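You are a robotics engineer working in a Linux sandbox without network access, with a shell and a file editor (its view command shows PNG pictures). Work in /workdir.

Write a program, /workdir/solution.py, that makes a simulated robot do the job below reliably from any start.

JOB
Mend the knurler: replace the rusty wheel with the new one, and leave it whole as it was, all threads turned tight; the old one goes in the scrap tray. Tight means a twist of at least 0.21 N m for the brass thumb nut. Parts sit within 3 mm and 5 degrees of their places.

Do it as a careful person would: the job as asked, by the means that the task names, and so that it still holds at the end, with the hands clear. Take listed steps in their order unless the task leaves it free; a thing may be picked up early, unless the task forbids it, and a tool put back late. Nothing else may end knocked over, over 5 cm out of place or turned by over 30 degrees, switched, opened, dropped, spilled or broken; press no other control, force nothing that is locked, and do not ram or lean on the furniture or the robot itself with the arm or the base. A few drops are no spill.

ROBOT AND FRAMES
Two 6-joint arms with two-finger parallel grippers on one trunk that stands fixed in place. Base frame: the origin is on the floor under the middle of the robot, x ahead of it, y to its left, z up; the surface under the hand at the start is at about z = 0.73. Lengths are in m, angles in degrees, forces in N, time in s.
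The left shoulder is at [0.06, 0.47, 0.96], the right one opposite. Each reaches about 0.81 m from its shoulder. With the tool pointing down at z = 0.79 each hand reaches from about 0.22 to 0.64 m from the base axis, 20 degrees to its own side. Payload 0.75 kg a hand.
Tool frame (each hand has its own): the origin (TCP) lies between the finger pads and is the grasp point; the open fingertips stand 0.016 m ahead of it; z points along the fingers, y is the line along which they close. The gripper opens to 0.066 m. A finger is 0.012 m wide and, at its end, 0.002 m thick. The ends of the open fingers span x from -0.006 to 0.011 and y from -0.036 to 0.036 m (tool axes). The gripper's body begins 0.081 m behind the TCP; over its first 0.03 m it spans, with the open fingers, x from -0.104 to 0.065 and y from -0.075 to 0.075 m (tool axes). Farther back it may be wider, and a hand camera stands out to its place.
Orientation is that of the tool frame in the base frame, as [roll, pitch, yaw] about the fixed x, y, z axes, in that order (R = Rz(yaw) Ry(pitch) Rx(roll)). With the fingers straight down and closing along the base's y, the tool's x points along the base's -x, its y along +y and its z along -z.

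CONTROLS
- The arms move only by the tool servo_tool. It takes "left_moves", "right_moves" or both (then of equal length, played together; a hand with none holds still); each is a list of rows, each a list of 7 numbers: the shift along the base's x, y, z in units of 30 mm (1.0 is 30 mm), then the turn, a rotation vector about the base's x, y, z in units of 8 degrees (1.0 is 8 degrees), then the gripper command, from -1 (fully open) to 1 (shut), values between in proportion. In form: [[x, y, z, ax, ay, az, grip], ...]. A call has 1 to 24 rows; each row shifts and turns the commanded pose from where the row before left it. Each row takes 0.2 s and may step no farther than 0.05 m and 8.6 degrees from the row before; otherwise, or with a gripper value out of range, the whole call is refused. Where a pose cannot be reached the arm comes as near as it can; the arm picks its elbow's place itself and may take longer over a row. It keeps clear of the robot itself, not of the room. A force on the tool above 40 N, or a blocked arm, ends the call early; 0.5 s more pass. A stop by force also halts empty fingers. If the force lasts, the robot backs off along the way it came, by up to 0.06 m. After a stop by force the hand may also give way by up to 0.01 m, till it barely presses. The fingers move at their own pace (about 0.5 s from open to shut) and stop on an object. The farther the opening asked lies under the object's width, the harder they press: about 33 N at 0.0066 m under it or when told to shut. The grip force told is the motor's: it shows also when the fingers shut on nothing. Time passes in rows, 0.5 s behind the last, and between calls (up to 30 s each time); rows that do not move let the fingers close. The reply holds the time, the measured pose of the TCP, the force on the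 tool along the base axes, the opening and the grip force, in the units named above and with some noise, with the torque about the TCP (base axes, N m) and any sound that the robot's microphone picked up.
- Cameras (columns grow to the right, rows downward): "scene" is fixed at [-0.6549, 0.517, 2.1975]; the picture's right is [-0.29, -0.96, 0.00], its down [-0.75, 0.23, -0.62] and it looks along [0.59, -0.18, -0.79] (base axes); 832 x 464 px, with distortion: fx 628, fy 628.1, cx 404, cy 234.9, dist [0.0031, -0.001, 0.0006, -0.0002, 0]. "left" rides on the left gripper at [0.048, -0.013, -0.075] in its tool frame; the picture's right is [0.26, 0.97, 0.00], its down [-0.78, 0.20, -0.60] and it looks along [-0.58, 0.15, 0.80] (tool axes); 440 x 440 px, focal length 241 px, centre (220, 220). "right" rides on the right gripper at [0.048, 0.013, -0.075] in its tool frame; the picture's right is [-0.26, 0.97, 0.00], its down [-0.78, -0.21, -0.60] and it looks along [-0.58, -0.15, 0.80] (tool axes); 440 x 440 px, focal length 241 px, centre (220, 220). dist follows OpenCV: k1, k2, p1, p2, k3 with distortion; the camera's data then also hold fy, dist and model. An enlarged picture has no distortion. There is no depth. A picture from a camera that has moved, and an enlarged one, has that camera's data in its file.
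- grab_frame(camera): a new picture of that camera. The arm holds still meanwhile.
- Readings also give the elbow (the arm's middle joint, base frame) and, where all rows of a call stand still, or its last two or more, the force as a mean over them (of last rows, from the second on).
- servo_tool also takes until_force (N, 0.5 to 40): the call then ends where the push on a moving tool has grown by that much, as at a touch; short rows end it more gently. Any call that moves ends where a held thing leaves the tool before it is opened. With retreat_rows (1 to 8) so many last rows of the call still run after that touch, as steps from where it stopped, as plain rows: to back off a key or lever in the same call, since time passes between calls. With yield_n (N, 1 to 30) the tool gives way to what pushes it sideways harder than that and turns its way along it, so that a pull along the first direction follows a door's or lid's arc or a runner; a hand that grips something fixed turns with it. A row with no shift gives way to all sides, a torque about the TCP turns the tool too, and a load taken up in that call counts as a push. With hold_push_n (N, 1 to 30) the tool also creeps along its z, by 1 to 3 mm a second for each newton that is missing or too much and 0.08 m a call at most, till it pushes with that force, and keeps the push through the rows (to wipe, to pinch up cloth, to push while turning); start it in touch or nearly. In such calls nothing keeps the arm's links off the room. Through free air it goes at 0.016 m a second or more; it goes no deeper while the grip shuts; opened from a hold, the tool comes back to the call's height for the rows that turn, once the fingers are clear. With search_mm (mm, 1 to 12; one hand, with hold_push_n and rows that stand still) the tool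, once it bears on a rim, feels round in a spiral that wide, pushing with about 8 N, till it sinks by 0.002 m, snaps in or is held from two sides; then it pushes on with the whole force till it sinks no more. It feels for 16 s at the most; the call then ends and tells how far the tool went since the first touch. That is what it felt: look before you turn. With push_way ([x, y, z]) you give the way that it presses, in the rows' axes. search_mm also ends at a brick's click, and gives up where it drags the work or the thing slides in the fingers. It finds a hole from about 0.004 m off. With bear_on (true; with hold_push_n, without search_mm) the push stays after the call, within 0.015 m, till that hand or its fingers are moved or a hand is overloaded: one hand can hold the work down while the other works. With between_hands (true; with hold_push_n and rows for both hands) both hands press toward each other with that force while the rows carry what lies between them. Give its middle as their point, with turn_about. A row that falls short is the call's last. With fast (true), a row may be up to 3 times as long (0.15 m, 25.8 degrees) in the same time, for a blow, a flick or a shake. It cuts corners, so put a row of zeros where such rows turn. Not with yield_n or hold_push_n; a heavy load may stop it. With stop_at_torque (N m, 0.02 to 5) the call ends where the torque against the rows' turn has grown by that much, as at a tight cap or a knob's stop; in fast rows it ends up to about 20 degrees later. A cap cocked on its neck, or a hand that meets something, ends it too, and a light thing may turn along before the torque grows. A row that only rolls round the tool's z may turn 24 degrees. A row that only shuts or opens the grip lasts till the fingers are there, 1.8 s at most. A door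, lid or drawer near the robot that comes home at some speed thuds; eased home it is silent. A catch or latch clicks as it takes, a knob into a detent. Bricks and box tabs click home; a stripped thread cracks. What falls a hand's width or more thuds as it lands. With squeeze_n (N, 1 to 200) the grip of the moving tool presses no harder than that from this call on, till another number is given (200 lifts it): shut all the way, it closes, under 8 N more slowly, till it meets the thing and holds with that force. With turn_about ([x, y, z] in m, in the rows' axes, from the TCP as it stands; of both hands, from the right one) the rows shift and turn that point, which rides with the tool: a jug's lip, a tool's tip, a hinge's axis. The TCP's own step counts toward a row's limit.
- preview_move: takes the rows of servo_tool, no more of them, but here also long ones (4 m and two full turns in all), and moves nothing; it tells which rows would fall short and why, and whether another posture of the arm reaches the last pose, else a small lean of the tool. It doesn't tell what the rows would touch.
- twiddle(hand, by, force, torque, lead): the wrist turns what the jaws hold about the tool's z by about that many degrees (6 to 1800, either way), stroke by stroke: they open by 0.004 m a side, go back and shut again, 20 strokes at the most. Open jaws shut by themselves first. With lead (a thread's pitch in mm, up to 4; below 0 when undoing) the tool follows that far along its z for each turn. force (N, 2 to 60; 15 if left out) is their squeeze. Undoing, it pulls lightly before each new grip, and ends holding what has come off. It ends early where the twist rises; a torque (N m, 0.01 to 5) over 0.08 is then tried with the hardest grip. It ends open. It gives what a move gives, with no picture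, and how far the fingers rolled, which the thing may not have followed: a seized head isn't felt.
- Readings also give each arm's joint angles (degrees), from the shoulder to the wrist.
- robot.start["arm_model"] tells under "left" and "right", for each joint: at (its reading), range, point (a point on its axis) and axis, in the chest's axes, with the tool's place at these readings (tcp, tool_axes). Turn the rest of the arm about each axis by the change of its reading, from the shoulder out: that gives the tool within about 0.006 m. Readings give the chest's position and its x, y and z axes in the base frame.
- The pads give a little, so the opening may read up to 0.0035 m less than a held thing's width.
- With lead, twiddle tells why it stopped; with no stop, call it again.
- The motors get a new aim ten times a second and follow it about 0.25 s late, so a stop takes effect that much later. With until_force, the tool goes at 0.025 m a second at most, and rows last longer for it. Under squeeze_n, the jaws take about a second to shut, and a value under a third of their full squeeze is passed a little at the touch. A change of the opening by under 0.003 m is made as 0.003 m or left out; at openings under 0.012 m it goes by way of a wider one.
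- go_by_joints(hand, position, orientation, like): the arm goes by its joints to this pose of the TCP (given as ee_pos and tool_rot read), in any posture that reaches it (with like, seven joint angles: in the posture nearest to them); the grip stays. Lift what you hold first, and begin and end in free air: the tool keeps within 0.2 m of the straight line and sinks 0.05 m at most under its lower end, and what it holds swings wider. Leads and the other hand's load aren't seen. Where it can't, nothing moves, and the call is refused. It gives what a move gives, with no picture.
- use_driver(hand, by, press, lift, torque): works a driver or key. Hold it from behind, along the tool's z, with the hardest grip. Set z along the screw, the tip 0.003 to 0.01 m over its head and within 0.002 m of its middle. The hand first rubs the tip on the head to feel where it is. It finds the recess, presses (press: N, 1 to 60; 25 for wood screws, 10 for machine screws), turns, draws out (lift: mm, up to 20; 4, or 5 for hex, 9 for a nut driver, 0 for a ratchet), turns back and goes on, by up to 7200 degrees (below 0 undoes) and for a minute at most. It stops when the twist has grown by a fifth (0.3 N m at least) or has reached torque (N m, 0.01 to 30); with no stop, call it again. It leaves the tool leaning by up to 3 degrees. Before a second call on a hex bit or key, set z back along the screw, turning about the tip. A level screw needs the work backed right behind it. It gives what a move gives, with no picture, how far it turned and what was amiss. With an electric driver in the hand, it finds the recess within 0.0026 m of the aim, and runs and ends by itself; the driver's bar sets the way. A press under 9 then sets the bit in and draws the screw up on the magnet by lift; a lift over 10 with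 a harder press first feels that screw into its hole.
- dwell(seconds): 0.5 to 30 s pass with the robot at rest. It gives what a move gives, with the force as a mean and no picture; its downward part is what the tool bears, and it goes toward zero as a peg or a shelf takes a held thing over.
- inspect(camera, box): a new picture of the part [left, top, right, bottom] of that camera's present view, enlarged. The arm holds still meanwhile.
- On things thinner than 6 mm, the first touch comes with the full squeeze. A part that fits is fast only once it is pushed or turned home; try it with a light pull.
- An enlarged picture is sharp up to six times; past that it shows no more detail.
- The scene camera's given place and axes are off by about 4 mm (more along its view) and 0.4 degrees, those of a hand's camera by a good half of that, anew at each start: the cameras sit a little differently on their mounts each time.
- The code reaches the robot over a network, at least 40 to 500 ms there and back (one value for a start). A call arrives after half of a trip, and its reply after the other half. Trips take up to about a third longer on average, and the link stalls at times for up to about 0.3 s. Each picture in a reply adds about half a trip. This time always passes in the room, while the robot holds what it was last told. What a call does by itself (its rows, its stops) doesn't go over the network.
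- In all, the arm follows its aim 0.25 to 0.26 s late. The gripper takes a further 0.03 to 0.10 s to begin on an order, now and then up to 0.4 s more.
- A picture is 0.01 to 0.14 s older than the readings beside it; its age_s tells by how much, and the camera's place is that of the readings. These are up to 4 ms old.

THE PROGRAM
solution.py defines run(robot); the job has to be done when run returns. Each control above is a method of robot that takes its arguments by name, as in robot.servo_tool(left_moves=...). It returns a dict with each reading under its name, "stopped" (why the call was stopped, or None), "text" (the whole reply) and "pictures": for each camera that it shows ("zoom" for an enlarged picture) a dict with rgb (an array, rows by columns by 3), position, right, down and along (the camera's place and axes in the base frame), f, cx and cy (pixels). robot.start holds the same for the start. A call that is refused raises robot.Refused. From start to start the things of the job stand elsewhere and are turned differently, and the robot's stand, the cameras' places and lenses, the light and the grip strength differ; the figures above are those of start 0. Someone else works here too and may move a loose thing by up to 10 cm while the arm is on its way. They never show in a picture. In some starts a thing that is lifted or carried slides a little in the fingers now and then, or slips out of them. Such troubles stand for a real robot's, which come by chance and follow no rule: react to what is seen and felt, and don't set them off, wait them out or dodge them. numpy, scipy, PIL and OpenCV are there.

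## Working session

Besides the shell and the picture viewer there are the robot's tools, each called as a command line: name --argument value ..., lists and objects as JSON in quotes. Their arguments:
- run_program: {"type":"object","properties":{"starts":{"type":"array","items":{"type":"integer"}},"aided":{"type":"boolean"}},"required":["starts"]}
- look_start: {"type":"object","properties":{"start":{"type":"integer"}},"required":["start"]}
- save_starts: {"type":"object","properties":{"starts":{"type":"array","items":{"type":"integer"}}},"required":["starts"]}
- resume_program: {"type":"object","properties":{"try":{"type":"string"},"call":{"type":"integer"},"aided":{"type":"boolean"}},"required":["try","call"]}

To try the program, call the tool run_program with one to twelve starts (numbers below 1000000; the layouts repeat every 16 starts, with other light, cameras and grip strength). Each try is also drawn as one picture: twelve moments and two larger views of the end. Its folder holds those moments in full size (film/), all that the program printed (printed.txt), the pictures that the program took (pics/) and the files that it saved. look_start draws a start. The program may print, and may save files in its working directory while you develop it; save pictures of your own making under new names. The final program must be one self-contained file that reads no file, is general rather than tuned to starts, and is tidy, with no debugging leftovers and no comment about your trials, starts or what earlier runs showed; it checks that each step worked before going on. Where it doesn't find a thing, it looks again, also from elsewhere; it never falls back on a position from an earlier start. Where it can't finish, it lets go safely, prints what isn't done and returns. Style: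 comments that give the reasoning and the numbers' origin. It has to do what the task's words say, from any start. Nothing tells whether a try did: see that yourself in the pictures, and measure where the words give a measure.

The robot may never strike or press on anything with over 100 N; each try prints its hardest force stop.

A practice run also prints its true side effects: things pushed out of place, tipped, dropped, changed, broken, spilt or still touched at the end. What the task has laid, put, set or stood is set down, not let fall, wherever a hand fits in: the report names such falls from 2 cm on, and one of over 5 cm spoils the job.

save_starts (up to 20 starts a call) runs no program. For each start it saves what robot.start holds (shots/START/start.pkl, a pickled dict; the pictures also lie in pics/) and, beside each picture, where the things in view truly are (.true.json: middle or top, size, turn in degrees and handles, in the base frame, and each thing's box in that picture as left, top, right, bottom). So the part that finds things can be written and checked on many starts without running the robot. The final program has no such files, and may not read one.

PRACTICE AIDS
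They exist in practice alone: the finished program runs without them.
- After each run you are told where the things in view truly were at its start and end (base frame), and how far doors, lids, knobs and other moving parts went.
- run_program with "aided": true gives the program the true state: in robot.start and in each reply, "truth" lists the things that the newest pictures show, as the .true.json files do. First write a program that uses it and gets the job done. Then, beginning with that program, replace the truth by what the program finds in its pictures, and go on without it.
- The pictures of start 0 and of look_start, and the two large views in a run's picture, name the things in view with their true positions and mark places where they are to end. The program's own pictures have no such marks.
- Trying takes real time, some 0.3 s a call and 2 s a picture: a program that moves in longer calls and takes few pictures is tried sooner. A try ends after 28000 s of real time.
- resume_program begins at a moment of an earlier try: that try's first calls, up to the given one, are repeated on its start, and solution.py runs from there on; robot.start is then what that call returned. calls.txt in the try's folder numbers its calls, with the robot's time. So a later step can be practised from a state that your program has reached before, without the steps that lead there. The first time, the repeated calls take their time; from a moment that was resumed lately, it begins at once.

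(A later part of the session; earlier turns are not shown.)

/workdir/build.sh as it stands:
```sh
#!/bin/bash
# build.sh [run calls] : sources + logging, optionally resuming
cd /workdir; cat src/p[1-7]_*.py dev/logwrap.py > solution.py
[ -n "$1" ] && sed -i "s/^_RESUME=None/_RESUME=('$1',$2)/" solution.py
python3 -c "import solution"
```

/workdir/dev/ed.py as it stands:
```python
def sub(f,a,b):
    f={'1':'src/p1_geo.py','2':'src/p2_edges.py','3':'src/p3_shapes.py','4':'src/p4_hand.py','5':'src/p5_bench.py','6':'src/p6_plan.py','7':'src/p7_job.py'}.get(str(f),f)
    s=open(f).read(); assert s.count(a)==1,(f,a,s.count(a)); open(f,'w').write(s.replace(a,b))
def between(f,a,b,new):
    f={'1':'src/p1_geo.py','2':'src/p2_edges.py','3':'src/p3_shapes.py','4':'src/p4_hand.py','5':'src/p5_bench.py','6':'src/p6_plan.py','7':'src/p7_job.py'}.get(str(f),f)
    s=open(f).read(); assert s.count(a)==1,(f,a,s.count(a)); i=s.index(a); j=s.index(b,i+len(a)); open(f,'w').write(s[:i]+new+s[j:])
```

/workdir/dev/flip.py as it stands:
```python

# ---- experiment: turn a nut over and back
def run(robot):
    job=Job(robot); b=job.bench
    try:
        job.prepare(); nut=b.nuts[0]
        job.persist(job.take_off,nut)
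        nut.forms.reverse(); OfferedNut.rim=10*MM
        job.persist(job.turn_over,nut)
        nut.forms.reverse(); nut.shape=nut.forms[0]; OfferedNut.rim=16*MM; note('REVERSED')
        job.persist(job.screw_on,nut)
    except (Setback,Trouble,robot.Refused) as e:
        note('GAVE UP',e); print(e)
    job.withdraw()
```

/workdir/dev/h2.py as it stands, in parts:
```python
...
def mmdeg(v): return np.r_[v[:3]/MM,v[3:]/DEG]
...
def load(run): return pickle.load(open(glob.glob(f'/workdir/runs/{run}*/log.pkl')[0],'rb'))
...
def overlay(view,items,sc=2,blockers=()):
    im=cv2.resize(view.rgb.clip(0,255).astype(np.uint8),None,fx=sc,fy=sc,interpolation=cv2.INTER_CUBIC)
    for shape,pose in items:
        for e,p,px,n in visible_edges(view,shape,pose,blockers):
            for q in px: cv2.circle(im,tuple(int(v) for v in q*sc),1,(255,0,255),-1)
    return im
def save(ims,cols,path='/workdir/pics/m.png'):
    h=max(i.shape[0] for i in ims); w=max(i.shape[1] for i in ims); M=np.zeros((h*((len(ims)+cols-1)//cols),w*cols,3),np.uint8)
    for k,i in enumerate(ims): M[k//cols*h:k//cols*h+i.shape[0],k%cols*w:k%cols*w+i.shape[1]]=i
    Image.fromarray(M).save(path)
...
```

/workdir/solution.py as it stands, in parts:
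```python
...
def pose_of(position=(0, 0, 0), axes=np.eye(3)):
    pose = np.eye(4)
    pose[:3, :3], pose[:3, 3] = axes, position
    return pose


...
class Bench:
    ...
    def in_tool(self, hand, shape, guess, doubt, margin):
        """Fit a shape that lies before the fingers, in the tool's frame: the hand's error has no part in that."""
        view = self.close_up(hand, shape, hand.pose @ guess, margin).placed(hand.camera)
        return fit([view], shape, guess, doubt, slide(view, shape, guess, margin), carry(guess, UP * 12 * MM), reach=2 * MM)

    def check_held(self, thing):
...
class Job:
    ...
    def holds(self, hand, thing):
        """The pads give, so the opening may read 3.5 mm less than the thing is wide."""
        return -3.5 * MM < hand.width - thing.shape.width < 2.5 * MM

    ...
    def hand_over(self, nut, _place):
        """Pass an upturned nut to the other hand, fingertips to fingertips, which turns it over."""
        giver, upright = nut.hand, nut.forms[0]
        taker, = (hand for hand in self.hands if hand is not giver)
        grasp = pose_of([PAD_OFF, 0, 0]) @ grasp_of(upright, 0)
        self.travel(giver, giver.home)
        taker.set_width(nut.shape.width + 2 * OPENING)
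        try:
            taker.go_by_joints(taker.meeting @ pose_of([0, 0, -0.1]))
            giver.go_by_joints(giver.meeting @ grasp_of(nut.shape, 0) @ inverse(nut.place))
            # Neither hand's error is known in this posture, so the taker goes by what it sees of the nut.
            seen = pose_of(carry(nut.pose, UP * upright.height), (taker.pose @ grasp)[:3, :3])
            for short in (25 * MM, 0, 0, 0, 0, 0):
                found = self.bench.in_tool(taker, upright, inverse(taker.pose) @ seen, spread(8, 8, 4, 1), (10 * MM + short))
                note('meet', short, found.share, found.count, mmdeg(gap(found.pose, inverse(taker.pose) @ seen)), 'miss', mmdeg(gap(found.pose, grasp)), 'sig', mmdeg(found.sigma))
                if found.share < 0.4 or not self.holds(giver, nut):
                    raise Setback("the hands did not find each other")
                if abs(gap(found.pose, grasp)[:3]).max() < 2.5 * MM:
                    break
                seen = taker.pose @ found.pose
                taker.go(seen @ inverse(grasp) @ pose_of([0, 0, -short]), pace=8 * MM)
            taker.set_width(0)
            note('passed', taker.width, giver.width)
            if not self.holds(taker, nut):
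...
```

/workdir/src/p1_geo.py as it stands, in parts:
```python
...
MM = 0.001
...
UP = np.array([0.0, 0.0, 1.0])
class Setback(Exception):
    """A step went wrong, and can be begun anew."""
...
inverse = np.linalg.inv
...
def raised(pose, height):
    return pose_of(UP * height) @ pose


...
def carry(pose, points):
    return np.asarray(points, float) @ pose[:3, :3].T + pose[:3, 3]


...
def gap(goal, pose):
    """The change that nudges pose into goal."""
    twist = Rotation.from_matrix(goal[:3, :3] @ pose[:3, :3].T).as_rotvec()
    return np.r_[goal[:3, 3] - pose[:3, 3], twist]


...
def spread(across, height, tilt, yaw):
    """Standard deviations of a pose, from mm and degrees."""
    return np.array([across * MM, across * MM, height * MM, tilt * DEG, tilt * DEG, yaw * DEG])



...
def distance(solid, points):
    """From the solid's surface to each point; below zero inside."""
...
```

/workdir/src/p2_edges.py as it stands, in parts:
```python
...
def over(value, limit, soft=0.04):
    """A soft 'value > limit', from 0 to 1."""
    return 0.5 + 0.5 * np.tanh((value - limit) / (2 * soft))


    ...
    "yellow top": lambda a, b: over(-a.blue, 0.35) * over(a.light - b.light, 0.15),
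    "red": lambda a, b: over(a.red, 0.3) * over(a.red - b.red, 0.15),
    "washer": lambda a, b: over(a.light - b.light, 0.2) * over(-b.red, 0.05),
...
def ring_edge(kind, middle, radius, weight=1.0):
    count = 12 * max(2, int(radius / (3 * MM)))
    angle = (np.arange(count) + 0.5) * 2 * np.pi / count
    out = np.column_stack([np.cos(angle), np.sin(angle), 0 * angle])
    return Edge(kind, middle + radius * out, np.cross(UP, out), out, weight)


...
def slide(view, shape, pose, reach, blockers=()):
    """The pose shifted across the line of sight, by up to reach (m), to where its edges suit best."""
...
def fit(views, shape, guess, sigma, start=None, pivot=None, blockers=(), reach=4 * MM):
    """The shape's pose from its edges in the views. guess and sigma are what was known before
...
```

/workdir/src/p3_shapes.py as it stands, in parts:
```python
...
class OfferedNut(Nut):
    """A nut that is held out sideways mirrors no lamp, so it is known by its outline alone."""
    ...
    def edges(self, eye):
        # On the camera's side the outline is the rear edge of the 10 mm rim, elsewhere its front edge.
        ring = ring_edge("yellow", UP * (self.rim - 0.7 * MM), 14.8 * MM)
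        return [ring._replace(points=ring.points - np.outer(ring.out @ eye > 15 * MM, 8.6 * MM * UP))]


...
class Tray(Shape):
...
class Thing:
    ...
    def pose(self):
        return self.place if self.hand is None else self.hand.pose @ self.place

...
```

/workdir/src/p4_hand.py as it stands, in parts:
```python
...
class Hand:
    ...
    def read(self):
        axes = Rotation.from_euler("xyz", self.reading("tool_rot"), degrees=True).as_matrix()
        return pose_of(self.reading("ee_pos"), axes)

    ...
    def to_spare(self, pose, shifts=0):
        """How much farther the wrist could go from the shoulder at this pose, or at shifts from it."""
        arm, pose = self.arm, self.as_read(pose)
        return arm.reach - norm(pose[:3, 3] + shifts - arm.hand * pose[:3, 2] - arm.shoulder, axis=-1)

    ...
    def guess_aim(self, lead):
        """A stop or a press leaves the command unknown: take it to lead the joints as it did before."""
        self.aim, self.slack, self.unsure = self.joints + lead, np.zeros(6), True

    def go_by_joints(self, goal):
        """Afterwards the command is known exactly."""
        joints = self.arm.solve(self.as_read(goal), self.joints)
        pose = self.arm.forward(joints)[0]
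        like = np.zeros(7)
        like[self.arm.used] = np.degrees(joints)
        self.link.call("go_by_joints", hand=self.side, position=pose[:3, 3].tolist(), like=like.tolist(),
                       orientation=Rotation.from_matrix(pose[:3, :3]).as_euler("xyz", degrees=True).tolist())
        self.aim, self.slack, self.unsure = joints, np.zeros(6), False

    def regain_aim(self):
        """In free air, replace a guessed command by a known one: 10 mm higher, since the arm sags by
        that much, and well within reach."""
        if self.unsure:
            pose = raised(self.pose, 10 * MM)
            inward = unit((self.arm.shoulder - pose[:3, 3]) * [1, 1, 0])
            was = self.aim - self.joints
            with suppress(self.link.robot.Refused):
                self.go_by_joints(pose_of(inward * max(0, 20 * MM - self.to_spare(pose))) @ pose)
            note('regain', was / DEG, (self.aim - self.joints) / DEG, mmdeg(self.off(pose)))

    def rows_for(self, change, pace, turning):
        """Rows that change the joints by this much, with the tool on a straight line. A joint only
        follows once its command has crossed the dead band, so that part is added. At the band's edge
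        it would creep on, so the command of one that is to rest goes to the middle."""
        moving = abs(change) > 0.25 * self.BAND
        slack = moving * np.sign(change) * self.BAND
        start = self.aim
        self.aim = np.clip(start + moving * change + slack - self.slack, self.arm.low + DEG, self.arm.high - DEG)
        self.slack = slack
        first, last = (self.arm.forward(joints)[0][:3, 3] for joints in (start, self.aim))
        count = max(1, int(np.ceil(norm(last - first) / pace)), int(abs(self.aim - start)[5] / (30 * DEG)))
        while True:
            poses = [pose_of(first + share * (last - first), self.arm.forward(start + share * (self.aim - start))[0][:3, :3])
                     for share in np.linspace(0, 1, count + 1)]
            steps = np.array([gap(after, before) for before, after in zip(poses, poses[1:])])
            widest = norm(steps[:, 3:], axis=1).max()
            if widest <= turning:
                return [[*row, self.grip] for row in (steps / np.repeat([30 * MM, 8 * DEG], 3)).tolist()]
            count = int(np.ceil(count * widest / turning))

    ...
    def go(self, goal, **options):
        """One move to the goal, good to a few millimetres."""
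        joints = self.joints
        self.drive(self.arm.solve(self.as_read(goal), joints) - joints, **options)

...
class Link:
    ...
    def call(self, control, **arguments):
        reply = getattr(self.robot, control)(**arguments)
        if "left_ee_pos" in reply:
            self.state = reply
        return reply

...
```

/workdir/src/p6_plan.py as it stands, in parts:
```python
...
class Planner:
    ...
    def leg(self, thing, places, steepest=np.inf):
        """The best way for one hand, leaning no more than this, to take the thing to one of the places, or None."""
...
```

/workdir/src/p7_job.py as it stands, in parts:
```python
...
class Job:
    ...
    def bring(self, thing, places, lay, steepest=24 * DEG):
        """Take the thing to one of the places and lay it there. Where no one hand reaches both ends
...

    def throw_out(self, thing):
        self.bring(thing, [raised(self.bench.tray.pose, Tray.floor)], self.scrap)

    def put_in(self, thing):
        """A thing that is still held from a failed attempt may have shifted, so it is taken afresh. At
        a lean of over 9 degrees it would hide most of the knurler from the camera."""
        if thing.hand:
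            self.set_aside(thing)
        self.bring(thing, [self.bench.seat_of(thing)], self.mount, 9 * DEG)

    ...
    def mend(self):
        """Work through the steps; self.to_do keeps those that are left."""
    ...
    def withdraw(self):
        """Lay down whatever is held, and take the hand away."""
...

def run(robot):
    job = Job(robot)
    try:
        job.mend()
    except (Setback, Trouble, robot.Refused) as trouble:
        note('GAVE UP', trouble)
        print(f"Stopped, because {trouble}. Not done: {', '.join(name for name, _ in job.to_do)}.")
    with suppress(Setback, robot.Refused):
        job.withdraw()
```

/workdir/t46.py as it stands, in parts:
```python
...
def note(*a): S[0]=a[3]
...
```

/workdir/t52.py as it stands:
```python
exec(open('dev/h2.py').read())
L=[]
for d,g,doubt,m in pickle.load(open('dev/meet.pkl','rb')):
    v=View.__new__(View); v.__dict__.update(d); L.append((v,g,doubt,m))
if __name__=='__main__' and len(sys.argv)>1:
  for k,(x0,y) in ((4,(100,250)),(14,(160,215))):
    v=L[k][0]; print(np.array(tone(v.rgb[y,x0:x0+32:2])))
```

```bash
cd /workdir && cat > /tmp/e7.py <<'EOF'
exec(open('dev/ed.py').read())
sub(2,'''    "red": lambda''','''    "brass": lambda a, b: over(-a.blue, 0.15) * over(b.blue - a.blue, 0.09),
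    "red": lambda''')
sub(3,'ring = ring_edge("yellow", UP * (self.rim','ring = ring_edge("brass", UP * (self.rim')
EOF
python3 /tmp/e7.py; cat > t53.py <<'EOF'
exec(open('t52.py').read().split("if __name__")[0]); OfferedNut.rim=10*MM; s=OfferedNut(); ims=[]
for v,guess,doubt,m in L:
    R=[fit([v], s, guess, spread(8,12,3,1), slide(v, s, guess, m), carry(guess, UP * 12 * MM), reach=r*MM) for r in (2,4)]
    print(*['%.2f %s'%(g.share,mmdeg(gap(g.pose,guess))) for g in R],mmdeg(R[1].sigma)[:3]); ims.append(cv2.resize(overlay(v,[(s,R[1].pose)],1),(330,330)))
save(ims[3:6]+ims[10:11]+ims[-4:],4)
EOF
python3 t53.py
```

```text
0.57 [-14.4   13.18  -3.21   1.32  -0.28  -0.  ] 0.59 [-14.36  13.17  -3.31   1.36  -0.26   0.  ] [0.86 0.36 1.67]
0.56 [-14.    12.88  -4.1    0.71  -0.2   -0.  ] 0.60 [-14.57  12.68  -2.82   0.98  -0.12   0.  ] [0.82 0.37 1.64]
0.57 [-14.61  12.64  -2.83   1.    -0.22   0.  ] 0.51 [-14.71  12.64  -2.69   1.01  -0.18   0.  ] [0.95 0.35 1.8 ]
0.62 [-14.46  12.3   -2.46   1.18  -0.1   -0.  ] 0.58 [-14.46  12.27  -2.38   1.06  -0.16   0.  ] [0.86 0.37 1.69]
0.62 [-3.52 -1.57  7.27  1.16  0.26 -0.  ] 0.65 [-3.52 -1.59  7.33  1.24  0.29 -0.  ] [0.57 0.42 1.05]
0.61 [-2.79 -2.05  5.07  0.44 -0.04  0.  ] 0.61 [-2.79 -2.05  5.07  0.44 -0.04  0.  ] [0.58 0.39 0.84]
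0.59 [-14.54  11.6   -2.96   1.27  -0.21  -0.  ] 0.58 [-14.58  11.6   -2.89   1.26  -0.19  -0.  ] [0.86 0.36 1.69]
0.66 [-14.5   11.33  -2.82   1.22  -0.16   0.  ] 0.66 [-14.49  11.33  -2.82   1.22  -0.16   0.  ] [0.77 0.36 1.51]
0.63 [-14.32  11.05  -2.99   1.26  -0.15   0.  ] 0.63 [-14.32  11.05  -3.     1.28  -0.16  -0.  ] [0.79 0.36 1.55]
0.65 [-4.76 -1.23  9.78  1.24  0.49  0.  ] 0.65 [-4.76 -1.23  9.79  1.23  0.48  0.  ] [0.64 0.4  1.1 ]
0.65 [-2.48 -1.39  6.09  0.53 -0.   -0.  ] 0.65 [-2.49 -1.39  6.1   0.53 -0.01 -0.  ] [0.55 0.38 0.85]
0.60 [-14.82  10.61  -3.29   1.28  -0.24   0.  ] 0.60 [-14.83  10.61  -3.27   1.28  -0.23  -0.  ] [0.82 0.36 1.57]
0.58 [-3.69 -1.7   2.61  1.19  0.41 -0.  ] 0.58 [-3.69 -1.7   2.62  1.19  0.41 -0.  ] [0.61 0.4  1.02]
0.50 [-2.27 -1.3   4.55  0.49  0.06  0.  ] 0.50 [-2.27 -1.29  4.55  0.49  0.05  0.  ] [0.59 0.39 0.87]
0.53 [ 2.65  1.76 23.45  0.33 -0.05 -0.  ] 0.51 [ 1.74  1.62 25.44  0.85 -0.08 -0.  ] [1.02 0.38 2.65]
0.52 [ 3.18  0.92 22.46  0.84 -0.23 -0.  ] 0.57 [ 1.32  0.86 26.53  0.6  -0.18 -0.  ] [0.77 0.37 2.12]
0.43 [ 5.53  1.36 15.72 -0.35  0.    0.  ] 0.51 [ 2.12  0.77 25.34  0.97 -0.14 -0.  ] [0.98 0.38 2.68]
0.54 [ 3.38  0.77 23.13  0.27  0.02  0.  ] 0.52 [ 2.62  0.58 25.2   0.64  0.08  0.  ] [0.92 0.38 2.53]
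0.49 [ 3.17  1.12 22.25  0.13  0.11  0.  ] 0.56 [ 2.24  0.84 24.56  0.79  0.11  0.  ] [0.85 0.37 2.3 ]
0.49 [ 2.91  0.9  22.13  0.3  -0.07  0.  ] 0.59 [ 0.71  0.54 27.51  0.3  -0.56  0.  ] [0.74 0.36 2.02]
0.43 [ 4.19  0.44 20.03  0.17  0.03  0.  ] 0.51 [ 2.55  0.2  23.84  0.76  0.12 -0.  ] [0.94 0.38 2.54]
0.46 [ 5.62 -0.17 16.41  0.11  0.09  0.  ] 0.53 [ 3.52 -0.28 22.77  0.18 -0.01  0.  ] [0.9  0.37 2.47]
```

View /workdir/pics/m.png

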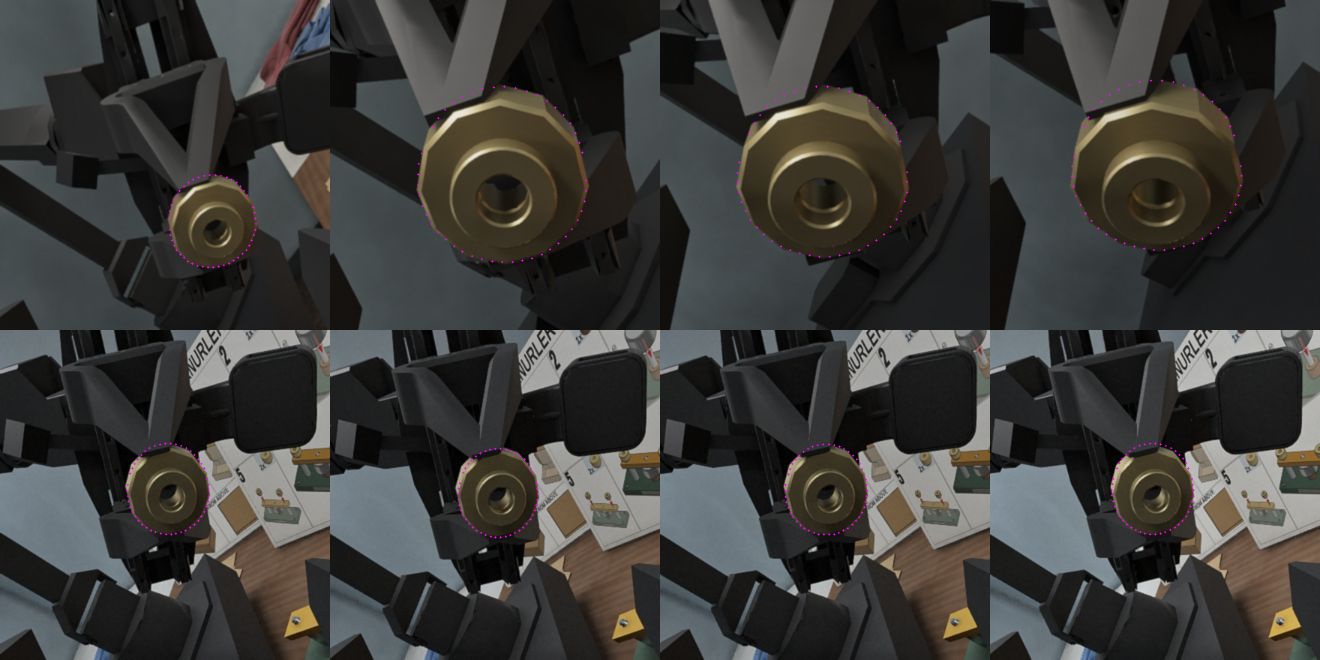

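```bash
cd /workdir && cat > /tmp/e8.py <<'EOF'
exec(open('dev/ed.py').read())
sub(5,'''        return fit([view], shape, guess, doubt, slide(view, shape, guess, margin), carry(guess, UP * 12 * MM), reach=2 * MM)''','''        return fit([view], shape, guess, doubt, slide(view, shape, guess, margin), carry(guess, UP * 12 * MM),
                   reach=min(margin / 3, 4 * MM))''')
sub(7,'spread(8, 8, 4, 1), (10 * MM + short))','spread(12, 12, 0.5, 0.5), 10 * MM + short)')
sub(7,'if found.share < 0.4 or not self.holds(giver','if found.share < 0.3 or not self.holds(giver')
sub(7,'pose_of([0, 0, -0.1]))','pose_of([0, 0, -0.11]))')
EOF
python3 /tmp/e8.py; cat src/p[1-7]_*.py dev/flip.py dev/logwrap.py > solution.py && python3 -c "import solution" && rm -rf old/src_031 && cp -r src old/src_031
```

```text
(no output)
```

run_program --starts '[74,80,71]' --aided true

```text
start 74: the program ran to its end; ended at 340 s after 185 calls; force stops 0; side effects: none; picture: runs/031_start74/film.png
truly, at the start (base frame, m): new wheel middle [0.361, 0.036, 0.741], turned 169.0 degrees; yellow bridge middle [0.477, 0.085, 0.786], turned -90.0 degrees; brass thumb nut middle [0.477, 0.143, 0.799], turned -90.0 degrees; brass thumb nut middle [0.477, 0.027, 0.799], turned -90.0 degrees; rusty wheel middle [0.477, 0.085, 0.769], turned -90.0 degrees; scrap tray top [0.515, -0.063, 0.734], turned 107.0 degrees; scrap tray middle [0.515, -0.063, 0.745], turned -73.0 degrees; stirrers middle [0.362, 0.39, 0.738], turned -6.0 degrees; black lids middle [0.487, 0.39, 0.738], turned -90.0 degrees; sample box right front ear middle [0.356, 0.48, 0.731], turned to -0.0 degrees (shut 90.0, open 0.0); sample box right side middle [0.458, 0.48, 0.731], turned to 0.0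 degrees (shut 90.0, open 0.0); red plug middle [0.545, -0.358, 0.737], turned 180.0 degrees; sample box right back ear middle [0.558, 0.48, 0.731], turned to 0.0 degrees (shut 90.0, open 0.0)
truly, at the end (base frame, m): new wheel middle [0.361, 0.036, 0.741], turned 169.0 degrees; yellow bridge middle [0.477, 0.085, 0.786], turned -90.0 degrees; brass thumb nut middle [0.477, 0.143, 0.799], turned -140.0 degrees; brass thumb nut middle [0.477, 0.027, 0.799], turned -90.0 degrees; rusty wheel middle [0.477, 0.085, 0.769], turned -90.0 degrees; scrap tray top [0.515, -0.063, 0.734], turned 107.0 degrees; stirrers middle [0.362, 0.39, 0.738], turned -6.0 degrees; sample box right side middle [0.458, 0.48, 0.731], turned to 0.0 degrees (shut 90.0, open 0.0); black lids middle [0.487, 0.39, 0.738], turned -90.0 degrees; sample box inner wall middle [0.305, 0.6, 0.731], turned to 0.0 degrees (shut 90.0, open 0.0); sample box wall top middle [0.331, 0.6, 0.731], turned to -0.0 degrees (shut 90.0, open 0.0); sample box front wall middle [0.358, 0.6, 0.731], turned to -0.0 degrees (shut 90.0, open 0.0); blue plug middle [0.505, -0.394, 0.737], turned 180.0 degrees; red plug middle [0.545, -0.358, 0.737], turned 180.0 degrees; sample box middle [0.458, 0.6, 0.731], turned -90.0 degrees; sample box right back ear middle [0.558, 0.48, 0.731], turned to 0.0 degrees (shut 90.0, open 0.0)
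truly, parts that move: sample box right front ear turns from 90 (shut) to 0 (open) degrees: -0 at the start, -0 to -0 on the way, -0 at the end; sample box right side turns from 90 (shut) to 0 (open) degrees: 0 at the start, 0 to 0 on the way, 0 at the end; sample box right back ear turns from 90 (shut) to 0 (open) degrees: 0 at the start, 0 to 0 on the way, 0 at the end; sample box inner wall turns from 90 (shut) to 0 (open) degrees: 0 at the start, 0 to 0 on the way, 0 at the end; sample box wall top turns from 90 (shut) to 0 (open) degrees: -0 at the start, -0 to -0 on the way, -0 at the end; sample box front wall turns from 90 (shut) to 0 (open) degrees: -0 at the start, -0 to -0 on the way, -0 at the end; sample box right lid wing turns from 90 (shut) to 0 (open) degrees: 0 at the start, 0 to 0 on the way, 0 at the end; sample box left front ear turns from 90 (shut) to 0 (open) degrees: -0 at the start, -0 to -0 on the way, -0 at the end
Trying again: a thumb nut no longer lies as it did

start 80: the program ran to its end; ended at 313 s after 170 calls; force stops 0; side effects: none; picture: runs/031_start80/film.png
truly, at the start (base frame, m): new wheel middle [0.239, 0.137, 0.741], turned -37.0 degrees; yellow bridge middle [0.277, 0.256, 0.786], turned -45.0 degrees; brass thumb nut middle [0.236, 0.297, 0.799], turned -45.0 degrees; brass thumb nut middle [0.318, 0.215, 0.799], turned -45.0 degrees; rusty wheel middle [0.277, 0.256, 0.769], turned -45.0 degrees; scrap tray top [0.386, 0.087, 0.734], turned 129.0 degrees; scrap tray middle [0.386, 0.087, 0.745], turned -51.0 degrees; leaflet middle [0.439, 0.491, 0.863], turned -55.0 degrees; red plug middle [0.639, -0.009, 0.737], turned -135.0 degrees; blue plug middle [0.636, -0.063, 0.737],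 turned -135.0 degrees; black plug middle [0.692, -0.006, 0.737], turned -135.0 degrees; yellow plug middle [0.695, 0.048, 0.737], turned -135.0 degrees
truly, at the end (base frame, m): new wheel middle [0.239, 0.137, 0.741], turned -37.0 degrees; yellow bridge middle [0.277, 0.256, 0.786], turned -45.0 degrees; brass thumb nut middle [0.236, 0.297, 0.799], turned -38.0 degrees; brass thumb nut middle [0.318, 0.215, 0.799], turned -45.0 degrees; rusty wheel middle [0.277, 0.256, 0.769], turned -45.0 degrees; scrap tray top [0.386, 0.087, 0.734], turned 129.0 degrees; leaflet middle [0.439, 0.491, 0.863], turned -55.0 degrees; sample box right lid wing middle [0.118, 0.669, 0.731], turned to 0.0 degrees (shut 90.0, open 0.0); scrap tray middle [0.386, 0.087, 0.745], turned -51.0 degrees
truly, parts that move: sample box right lid wing turns from 90 (shut) to 0 (open) degrees: 0 at the start, 0 to 0 on the way, 0 at the end; sample box lid turns from 90 (shut) to 0 (open) degrees: 0 at the start, 0 to 0 on the way, 0 at the end; sample box back wall turns from 90 (shut) to 0 (open) degrees: -0 at the start, -0 to -0 on the way, -0 at the end; sample box lid flap turns from 90 (shut) to 0 (open) degrees: 0 at the start, 0 to 0 on the way, 0 at the end
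Trying again: the spot is no longer free

start 71: the program ran to its end; ended at 369 s after 202 calls; force stops 0; side effects: none; picture: runs/031_start71/film.png
truly, at the start (base frame, m): new wheel middle [0.324, -0.062, 0.741], turned 52.0 degrees; yellow bridge middle [0.477, -0.115, 0.786], turned -90.0 degrees; brass thumb nut middle [0.477, -0.057, 0.799], turned -90.0 degrees; brass thumb nut middle [0.477, -0.173, 0.799], turned -90.0 degrees; rusty wheel middle [0.477, -0.115, 0.769], turned -90.0 degrees; scrap tray top [0.482, -0.286, 0.734], turned 91.0 degrees; stirrers middle [0.362, 0.19, 0.738], turned -6.0 degrees; black lids middle [0.487, 0.19, 0.738], turned -90.0 degrees; sample box right front ear middle [0.356, 0.28, 0.731], turned to -0.0 degrees (shut 90.0, open 0.0); sample box right side middle [0.458, 0.28, 0.731], turned to 0.0 degrees (shut 90.0, open 0.0); scrap tray middle [0.482, -0.286, 0.745], turned -89.0 degrees; leaflet middle [0.706, -0.048, 0.863], turned -90.0 degrees; sample box front wall middle [0.358, 0.4, 0.731], turned to -0.0 degrees (shut 90.0, open 0.0); sample box wall top middle [0.331, 0.4, 0.731], turned to -0.0 degrees (shut 90.0, open 0.0); sample box inner wall middle [0.305, 0.4, 0.731], turned to 0.0 degrees (shut 90.0, open 0.0); sample box middle [0.458, 0.4, 0.731], turned -90.0 degrees
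truly, at the end (base frame, m): new wheel middle [0.324, -0.062, 0.741], turned 52.0 degrees; yellow bridge middle [0.477, -0.115, 0.786], turned -90.0 degrees; brass thumb nut middle [0.477, -0.057, 0.799], turned -45.0 degrees; brass thumb nut middle [0.477, -0.173, 0.799], turned -90.0 degrees; rusty wheel middle [0.477, -0.115, 0.769], turned -90.0 degrees; scrap tray top [0.482, -0.286, 0.734], turned 91.0 degrees; sample box inner wall middle [0.305, 0.4, 0.731], turned to 0.0 degrees (shut 90.0, open 0.0); sample box wall top middle [0.331, 0.4, 0.731], turned to -0.0 degrees (shut 90.0, open 0.0); sample box front wall middle [0.358, 0.4, 0.731], turned to -0.0 degrees (shut 90.0, open 0.0); sample box left front ear middle [0.356, 0.52, 0.731], turned to -0.0 degrees (shut 90.0, open 0.0); sample box right front ear middle [0.356, 0.28, 0.731], turned to -0.0 degrees (shut 90.0, open 0.0); sample box middle [0.458, 0.4, 0.731], turned -90.0 degrees; sample box left side middle [0.458, 0.52, 0.731], turned to 0.0 degrees (shut 90.0, open 0.0); sample box right side middle [0.458, 0.28, 0.731], turned to 0.0 degrees (shut 90.0, open 0.0); stirrers middle [0.362, 0.19, 0.738], turned -6.0 degrees; white lids middle [0.367, 0.61, 0.738], turned -90.0 degrees
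truly, parts that move: sample box right front ear turns from 90 (shut) to 0 (open) degrees: -0 at the start, -0 to -0 on the way, -0 at the end; sample box right side turns from 90 (shut) to 0 (open) degrees: 0 at the start, 0 to 0 on the way, 0 at the end; sample box front wall turns from 90 (shut) to 0 (open) degrees: -0 at the start, -0 to -0 on the way, -0 at the end; sample box wall top turns from 90 (shut) to 0 (open) degrees: -0 at the start, -0 to -0 on the way, -0 at the end; sample box inner wall turns from 90 (shut) to 0 (open) degrees: 0 at the start, 0 to 0 on the way, 0 at the end; sample box left front ear turns from 90 (shut) to 0 (open) degrees: -0 at the start, -0 to -0 on the way, -0 at the end; sample box left side turns from 90 (shut) to 0 (open) degrees: 0 at the start, 0 to 0 on the way, 0 at the end; sample box right back ear turns from 90 (shut) to 0 (open) degrees: 0 at the start, 0 to 0 on the way, 0 at the end
Trying again: a thumb nut no longer lies as it did
```

```bash
cd /workdir && for s in 74 80 71; do echo == $s; grep -a "meet\|passed\|SETBACK\|REVERSED\|check a th\|held\|down\|REFUSED" runs/031_start$s/notes.txt | sed 's/  */ /g; s/ sig \[[^]]*\]//; s/\[ /[/g' | cut -c1-130; done
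```

```text
== 74
[54] held a thumb nut 0.6795 49 [1.04 -0.21 -0.5 -0.02 -1.53 -0. ] at [1.98 -0.21 22.27]
[56] down a thumb nut [1.86 0.8 0.19 -0.06 -0.39 -0.47]
[61] check a thumb nut Nut 0.838 66 [0.58 -0.53 -1.96 -0.03 0.03 -0. ]
[70] meet 0.025 0.5757 36 [-14.42 12.45 -2.49 0.04 -0. -0. ] miss [-18.74 14.1 86.48 0.04 -0. -0. ]
[72] meet 0 0.5428 35 [-2.14 -1.96 0.88 0.03 0.01 -0. ] miss [6.1 -6.48 24.42 0.44 0.43 -1. ]
[74] meet 0 0.6383 40 [0.05 -0.8 -0.38 0.04 -0. -0. ] miss [-0.44 -0.4 0.04 0. 0. -0.2 ]
[75] passed 0.0289 0.0285
[83] held a thumb nut 0.4987 41 [0.02 0.39 -0.48 0.03 -2.73 0. ] at [2.98 -0.01 17.55]
[85] down a thumb nut [2.33 1.55 1.51 0.3 -0.22 0.43]
[88] REVERSED
[92] check a thumb nut UpturnedNut 0.8971 71 [-0.45 5.49 -1.26 -0.04 -0.12 0. ]
[92] SETBACK a thumb nut no longer lies as it did
[98] check a thumb nut UpturnedNut 0.9228 72 [-2.3 -2.6 0.64 -0.01 -0.12 0.01]
[101] check a thumb nut UpturnedNut 0.9058 71 [3.04 -2.17 1.2 0.22 -0.15 0.08]
[111] meet 0.025 0.7442 42 [18.43 -14.98 3.58 -0.01 -0.01 -0. ] miss [10.59 -12.91 93.11 -0.01 -0.01 -0. ]
[113] meet 0 0.6391 40 [-6.23 -0.06 -5.82 0. 0. -0. ] miss [0.17 -8.04 18.85 0.56 0.71 0.02]
[115] meet 0 0.622 39 [-2.38 0.04 -0.18 0.01 0.01 0. ] miss [-2.15 0.13 0.02 0.15 0.12 0.4 ]
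[116] passed 0.0281 0.0281
[124] held a thumb nut 0.6935 46 [0.41 -0.16 -0.68 -0. 1.02 0. ] at [1.65 -0.03 21.35]
[126] down a thumb nut [1.09 -0.98 -0.36 -0.12 -0.12 -0.36]
[131] check a thumb nut Nut 0.8581 68 [-0.26 1.05 -0.88 0.13 -0.02 0. ]
[138] held a thumb nut 0.8354 57 [-1.19 0.04 -0.67 -0.07 0.56 0. ] at [0.2 0.04 20.82]
[183] check a thumb nut Nut 0.8461 66 [0.23 -0.05 -1.07 0.14 0.42 0. ]
== 80
[47] held a thumb nut 0.6937 49 [0.58 -0.06 -0.84 -0.01 -2.19 -0. ] at [0.3 -0.06 22.17]
[49] down a thumb nut [-2.08 0.68 1.15 -0.14 1.02 -0.65]
[62] check a thumb nut Nut 0.8775 69 [-0.06 -0.12 -2.28 -0.13 0.19 0. ]
[71] meet 0.025 0.6057 37 [1.87 1.39 28.48 0.01 -0.01 -0. ] miss [-3.35 1.59 117.97 0.01 -0.01 -0. ]
[73] meet 0 0.5377 33 [-1.08 3.19 -0.56 0. 0.01 -0. ] miss [6.39 -0.95 23.7 -0.02 0.48 -1.07]
[75] meet 0 0.4655 28 [-1.91 0.7 0.63 0.01 0.01 0. ] miss [-1.35 -0.68 0.2 0.3 0.23 -0.19]
[76] passed 0.0291 0.0286
[83] SETBACK the spot is no longer free
[88] meet 0.025 0.6203 34 [11.08 1.02 29.26 -0.02 -0.02 0. ] miss [8. -1.42 122.15 -0.02 -0.02 0. ]
[90] meet 0 0.638 40 [-5.98 0.15 -8.01 0. 0. -0. ] miss [-0.63 -6.44 16.12 0.35 0.34 0.45]
[92] meet 0 0.6265 39 [-2.33 0.66 0.42 0. 0. 0. ] miss [-3.31 0.4 0.64 0.29 -0.01 -0.1 ]
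[94] meet 0 0.6155 37 [0.03 0.14 -0.58 0. 0.01 0. ] miss [0.99 -0.64 -0.71 0.12 0.26 0.64]
[95] passed 0.0289 0.0291
[103] held a thumb nut 0.4864 37 [1.01 0.35 -1.39 -0. -0.61 -0. ] at [5.4 -0.29 15.89]
[105] down a thumb nut [-0.84 -0.58 8.83 0.06 0.26 -0.27]
[108] REVERSED
[110] check a thumb nut Nut 0.9078 71 [0.99 0.49 1.71 0.02 -0.08 0. ]
[117] held a thumb nut 0.7299 54 [-0.03 -0.08 -0.08 -0.06 -0.11 -0. ] at [-0.17 -0.08 21.59]
[168] check a thumb nut Nut 0.8441 67 [-0.12 -0.41 -0.47 0.07 -0.03 0. ]
== 71
[49] held a thumb nut 0.7458 53 [0.59 -0.11 -1.28 -0.04 -2.05 -0. ] at [-0.66 -0.11 22.65]
[51] down a thumb nut [0.93 2.06 0.61 0.38 -0.19 -0.16]
[61] check a thumb nut Nut 0.8434 66 [0.51 1. -0.66 -0.05 0.06 0. ]
[70] meet 0.025 0.6454 38 [-10.07 -13.05 -8.16 0.01 0. -0. ] miss [-16.36 -12.21 82.02 0.01 0. -0. ]
[72] meet 0 0.7635 42 [3.81 -0.46 -4.01 0.01 0.01 -0. ] miss [9.53 -7.31 19.9 0.1 0.52 0.57]
[74] meet 0 0.5899 37 [-3.08 1.04 4.8 0.01 0.02 0. ] miss [-2.51 1.02 4.48 0.24 -0.18 -0.09]
[76] meet 0 0.5797 34 [0.21 -0.16 -0.39 0.01 0.02 0. ] miss [0.6 -1.03 -1.07 0.33 0.06 0.3 ]
[77] passed 0.0286 0.029
[85] held a thumb nut 0.2256 20 [4.36 0.54 -1.81 0.02 -0.59 0. ] at [8.36 -0.49 15.12]
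[87] down a thumb nut [0.22 -0.39 -1.31 0.47 0.03 -0.07]
[90] REVERSED
[95] check a thumb nut UpturnedNut 0.7689 60 [-5.19 7.54 -0.79 0.22 -0.01 0. ]
[95] SETBACK a thumb nut no longer lies as it did
[101] check a thumb nut UpturnedNut 0.8842 70 [-3.35 -0.3 -0.15 0.07 -0.08 -0.02]
[104] check a thumb nut UpturnedNut 0.8078 65 [6.76 -1.5 0.96 -0.12 -0.19 -0.08]
[116] meet 0.025 0.6384 39 [-15.94 0.51 -12.23 -0.01 0. 0. ] miss [-16.72 1.91 79.19 -0.01 0. 0. ]
[118] meet 0 0.5277 34 [-0.52 -3.4 -0.29 -0.01 -0.01 -0. ] miss [2.12 -4.95 23.41 0.17 0.18 -0.81]
[120] meet 0 0.6175 39 [0.52 -1.81 -0.74 -0.05 -0.02 0. ] miss [0.93 -2.58 -1.03 -0.26 -0.03 0.1 ]
[122] meet 0 0.6676 41 [-0.07 -0.21 -0.36 -0.05 -0.02 -0. ] miss [-1.97 -0.35 -1.44 0.06 -0.11 0.1 ]
[123] passed 0.0294 0.029
[131] held a thumb nut 0.7117 51 [-0.32 0.28 -0.45 -0.07 -2.12 -0. ] at [1.1 -0.07 20.12]
[133] down a thumb nut [1.48 1.74 -2.6 0.21 0.14 0.24]
[138] check a thumb nut Nut 0.802 64 [-1.11 0.53 -1.93 -0.01 0.14 0. ]
[145] held a thumb nut 0.7717 55 [-0.32 -0.16 -0.36 -0.05 0.3 0. ] at [1.41 -0.16 21.13]
[200] check a thumb nut Nut 0.9215 72 [0.2 -0.18 -0.41 0.07 0.13 -0. ]
```

```bash
cd /workdir && cat > /tmp/e9.py <<'EOF'
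exec(open('dev/ed.py').read())
between(4,'''        self.link.call("go_by_joints", hand''','''    def regain_aim''','''        angles = Rotation.from_matrix(pose[:3, :3]).as_euler("xyz", degrees=True)
        try:
            stopped = self.link.call("go_by_joints", hand=self.side, position=pose[:3, 3].tolist(),
                                     orientation=angles.tolist(), like=like.tolist())["stopped"]
        except self.link.robot.Refused:
            return self.go(goal)
        if stopped:
            self.guess_aim(0.0)
            raise Setback(f"the {self.side} hand was stopped: {stopped}")
        self.aim, self.slack, self.unsure = joints, np.zeros(6), False

''')
between(4,'''            was = self.aim - self.joints
''','''    def rows_for''','''            self.go_by_joints(pose_of(inward * max(0, 20 * MM - self.to_spare(pose))) @ pose)

''')
between(7,'    def throw_out(self','    def put_in','''    def throw_out(self, thing):
        """If it has slipped into the tray, too near a wall for the fingers, it may stay there."""
        places = [raised(self.bench.tray.pose, Tray.floor)]
        inside = distance(Tray.body, carry(inverse(self.bench.tray.pose) @ thing.pose, UP * thing.shape.height / 2)) < 0
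        if thing.hand or not inside or self.planner.leg(thing, places):
            self.bring(thing, places, self.scrap)

''')
s=open('src/p7_job.py').read(); i=s.index('def run(robot):')
open('src/p7_job.py','w').write(s[:i]+'''def run(robot):
    job = Job(robot)
    try:
        job.mend()
    except Exception as trouble:  # Whatever it is, the hands still have to let go safely.
        note('GAVE UP', trouble, _tb.format_exc())
        print(f"Stopped: {trouble}. Not done: {', '.join(name for name, _ in job.to_do)}.")
    with suppress(Setback, robot.Refused):
        job.withdraw()
''')
EOF
python3 /tmp/e9.py; grep -a -h "go_by_joints" -c runs/031*/calls.txt; python3 - <<'EOF'
import pickle,glob
for f in glob.glob('runs/03*/log.pkl')+glob.glob('runs/029*/log.pkl'):
    for n,k,r in pickle.load(open(f,'rb'))[1]:
        if n=='go_by_joints' and (r.get('stopped') or 'refused' in r): print(f,r.get('stopped'),r.get('refused'))
EOF
./build.sh && echo ok && rm -rf old/src_032 && cp -r src old/src_032
```

```text
14
14
13
ok
```

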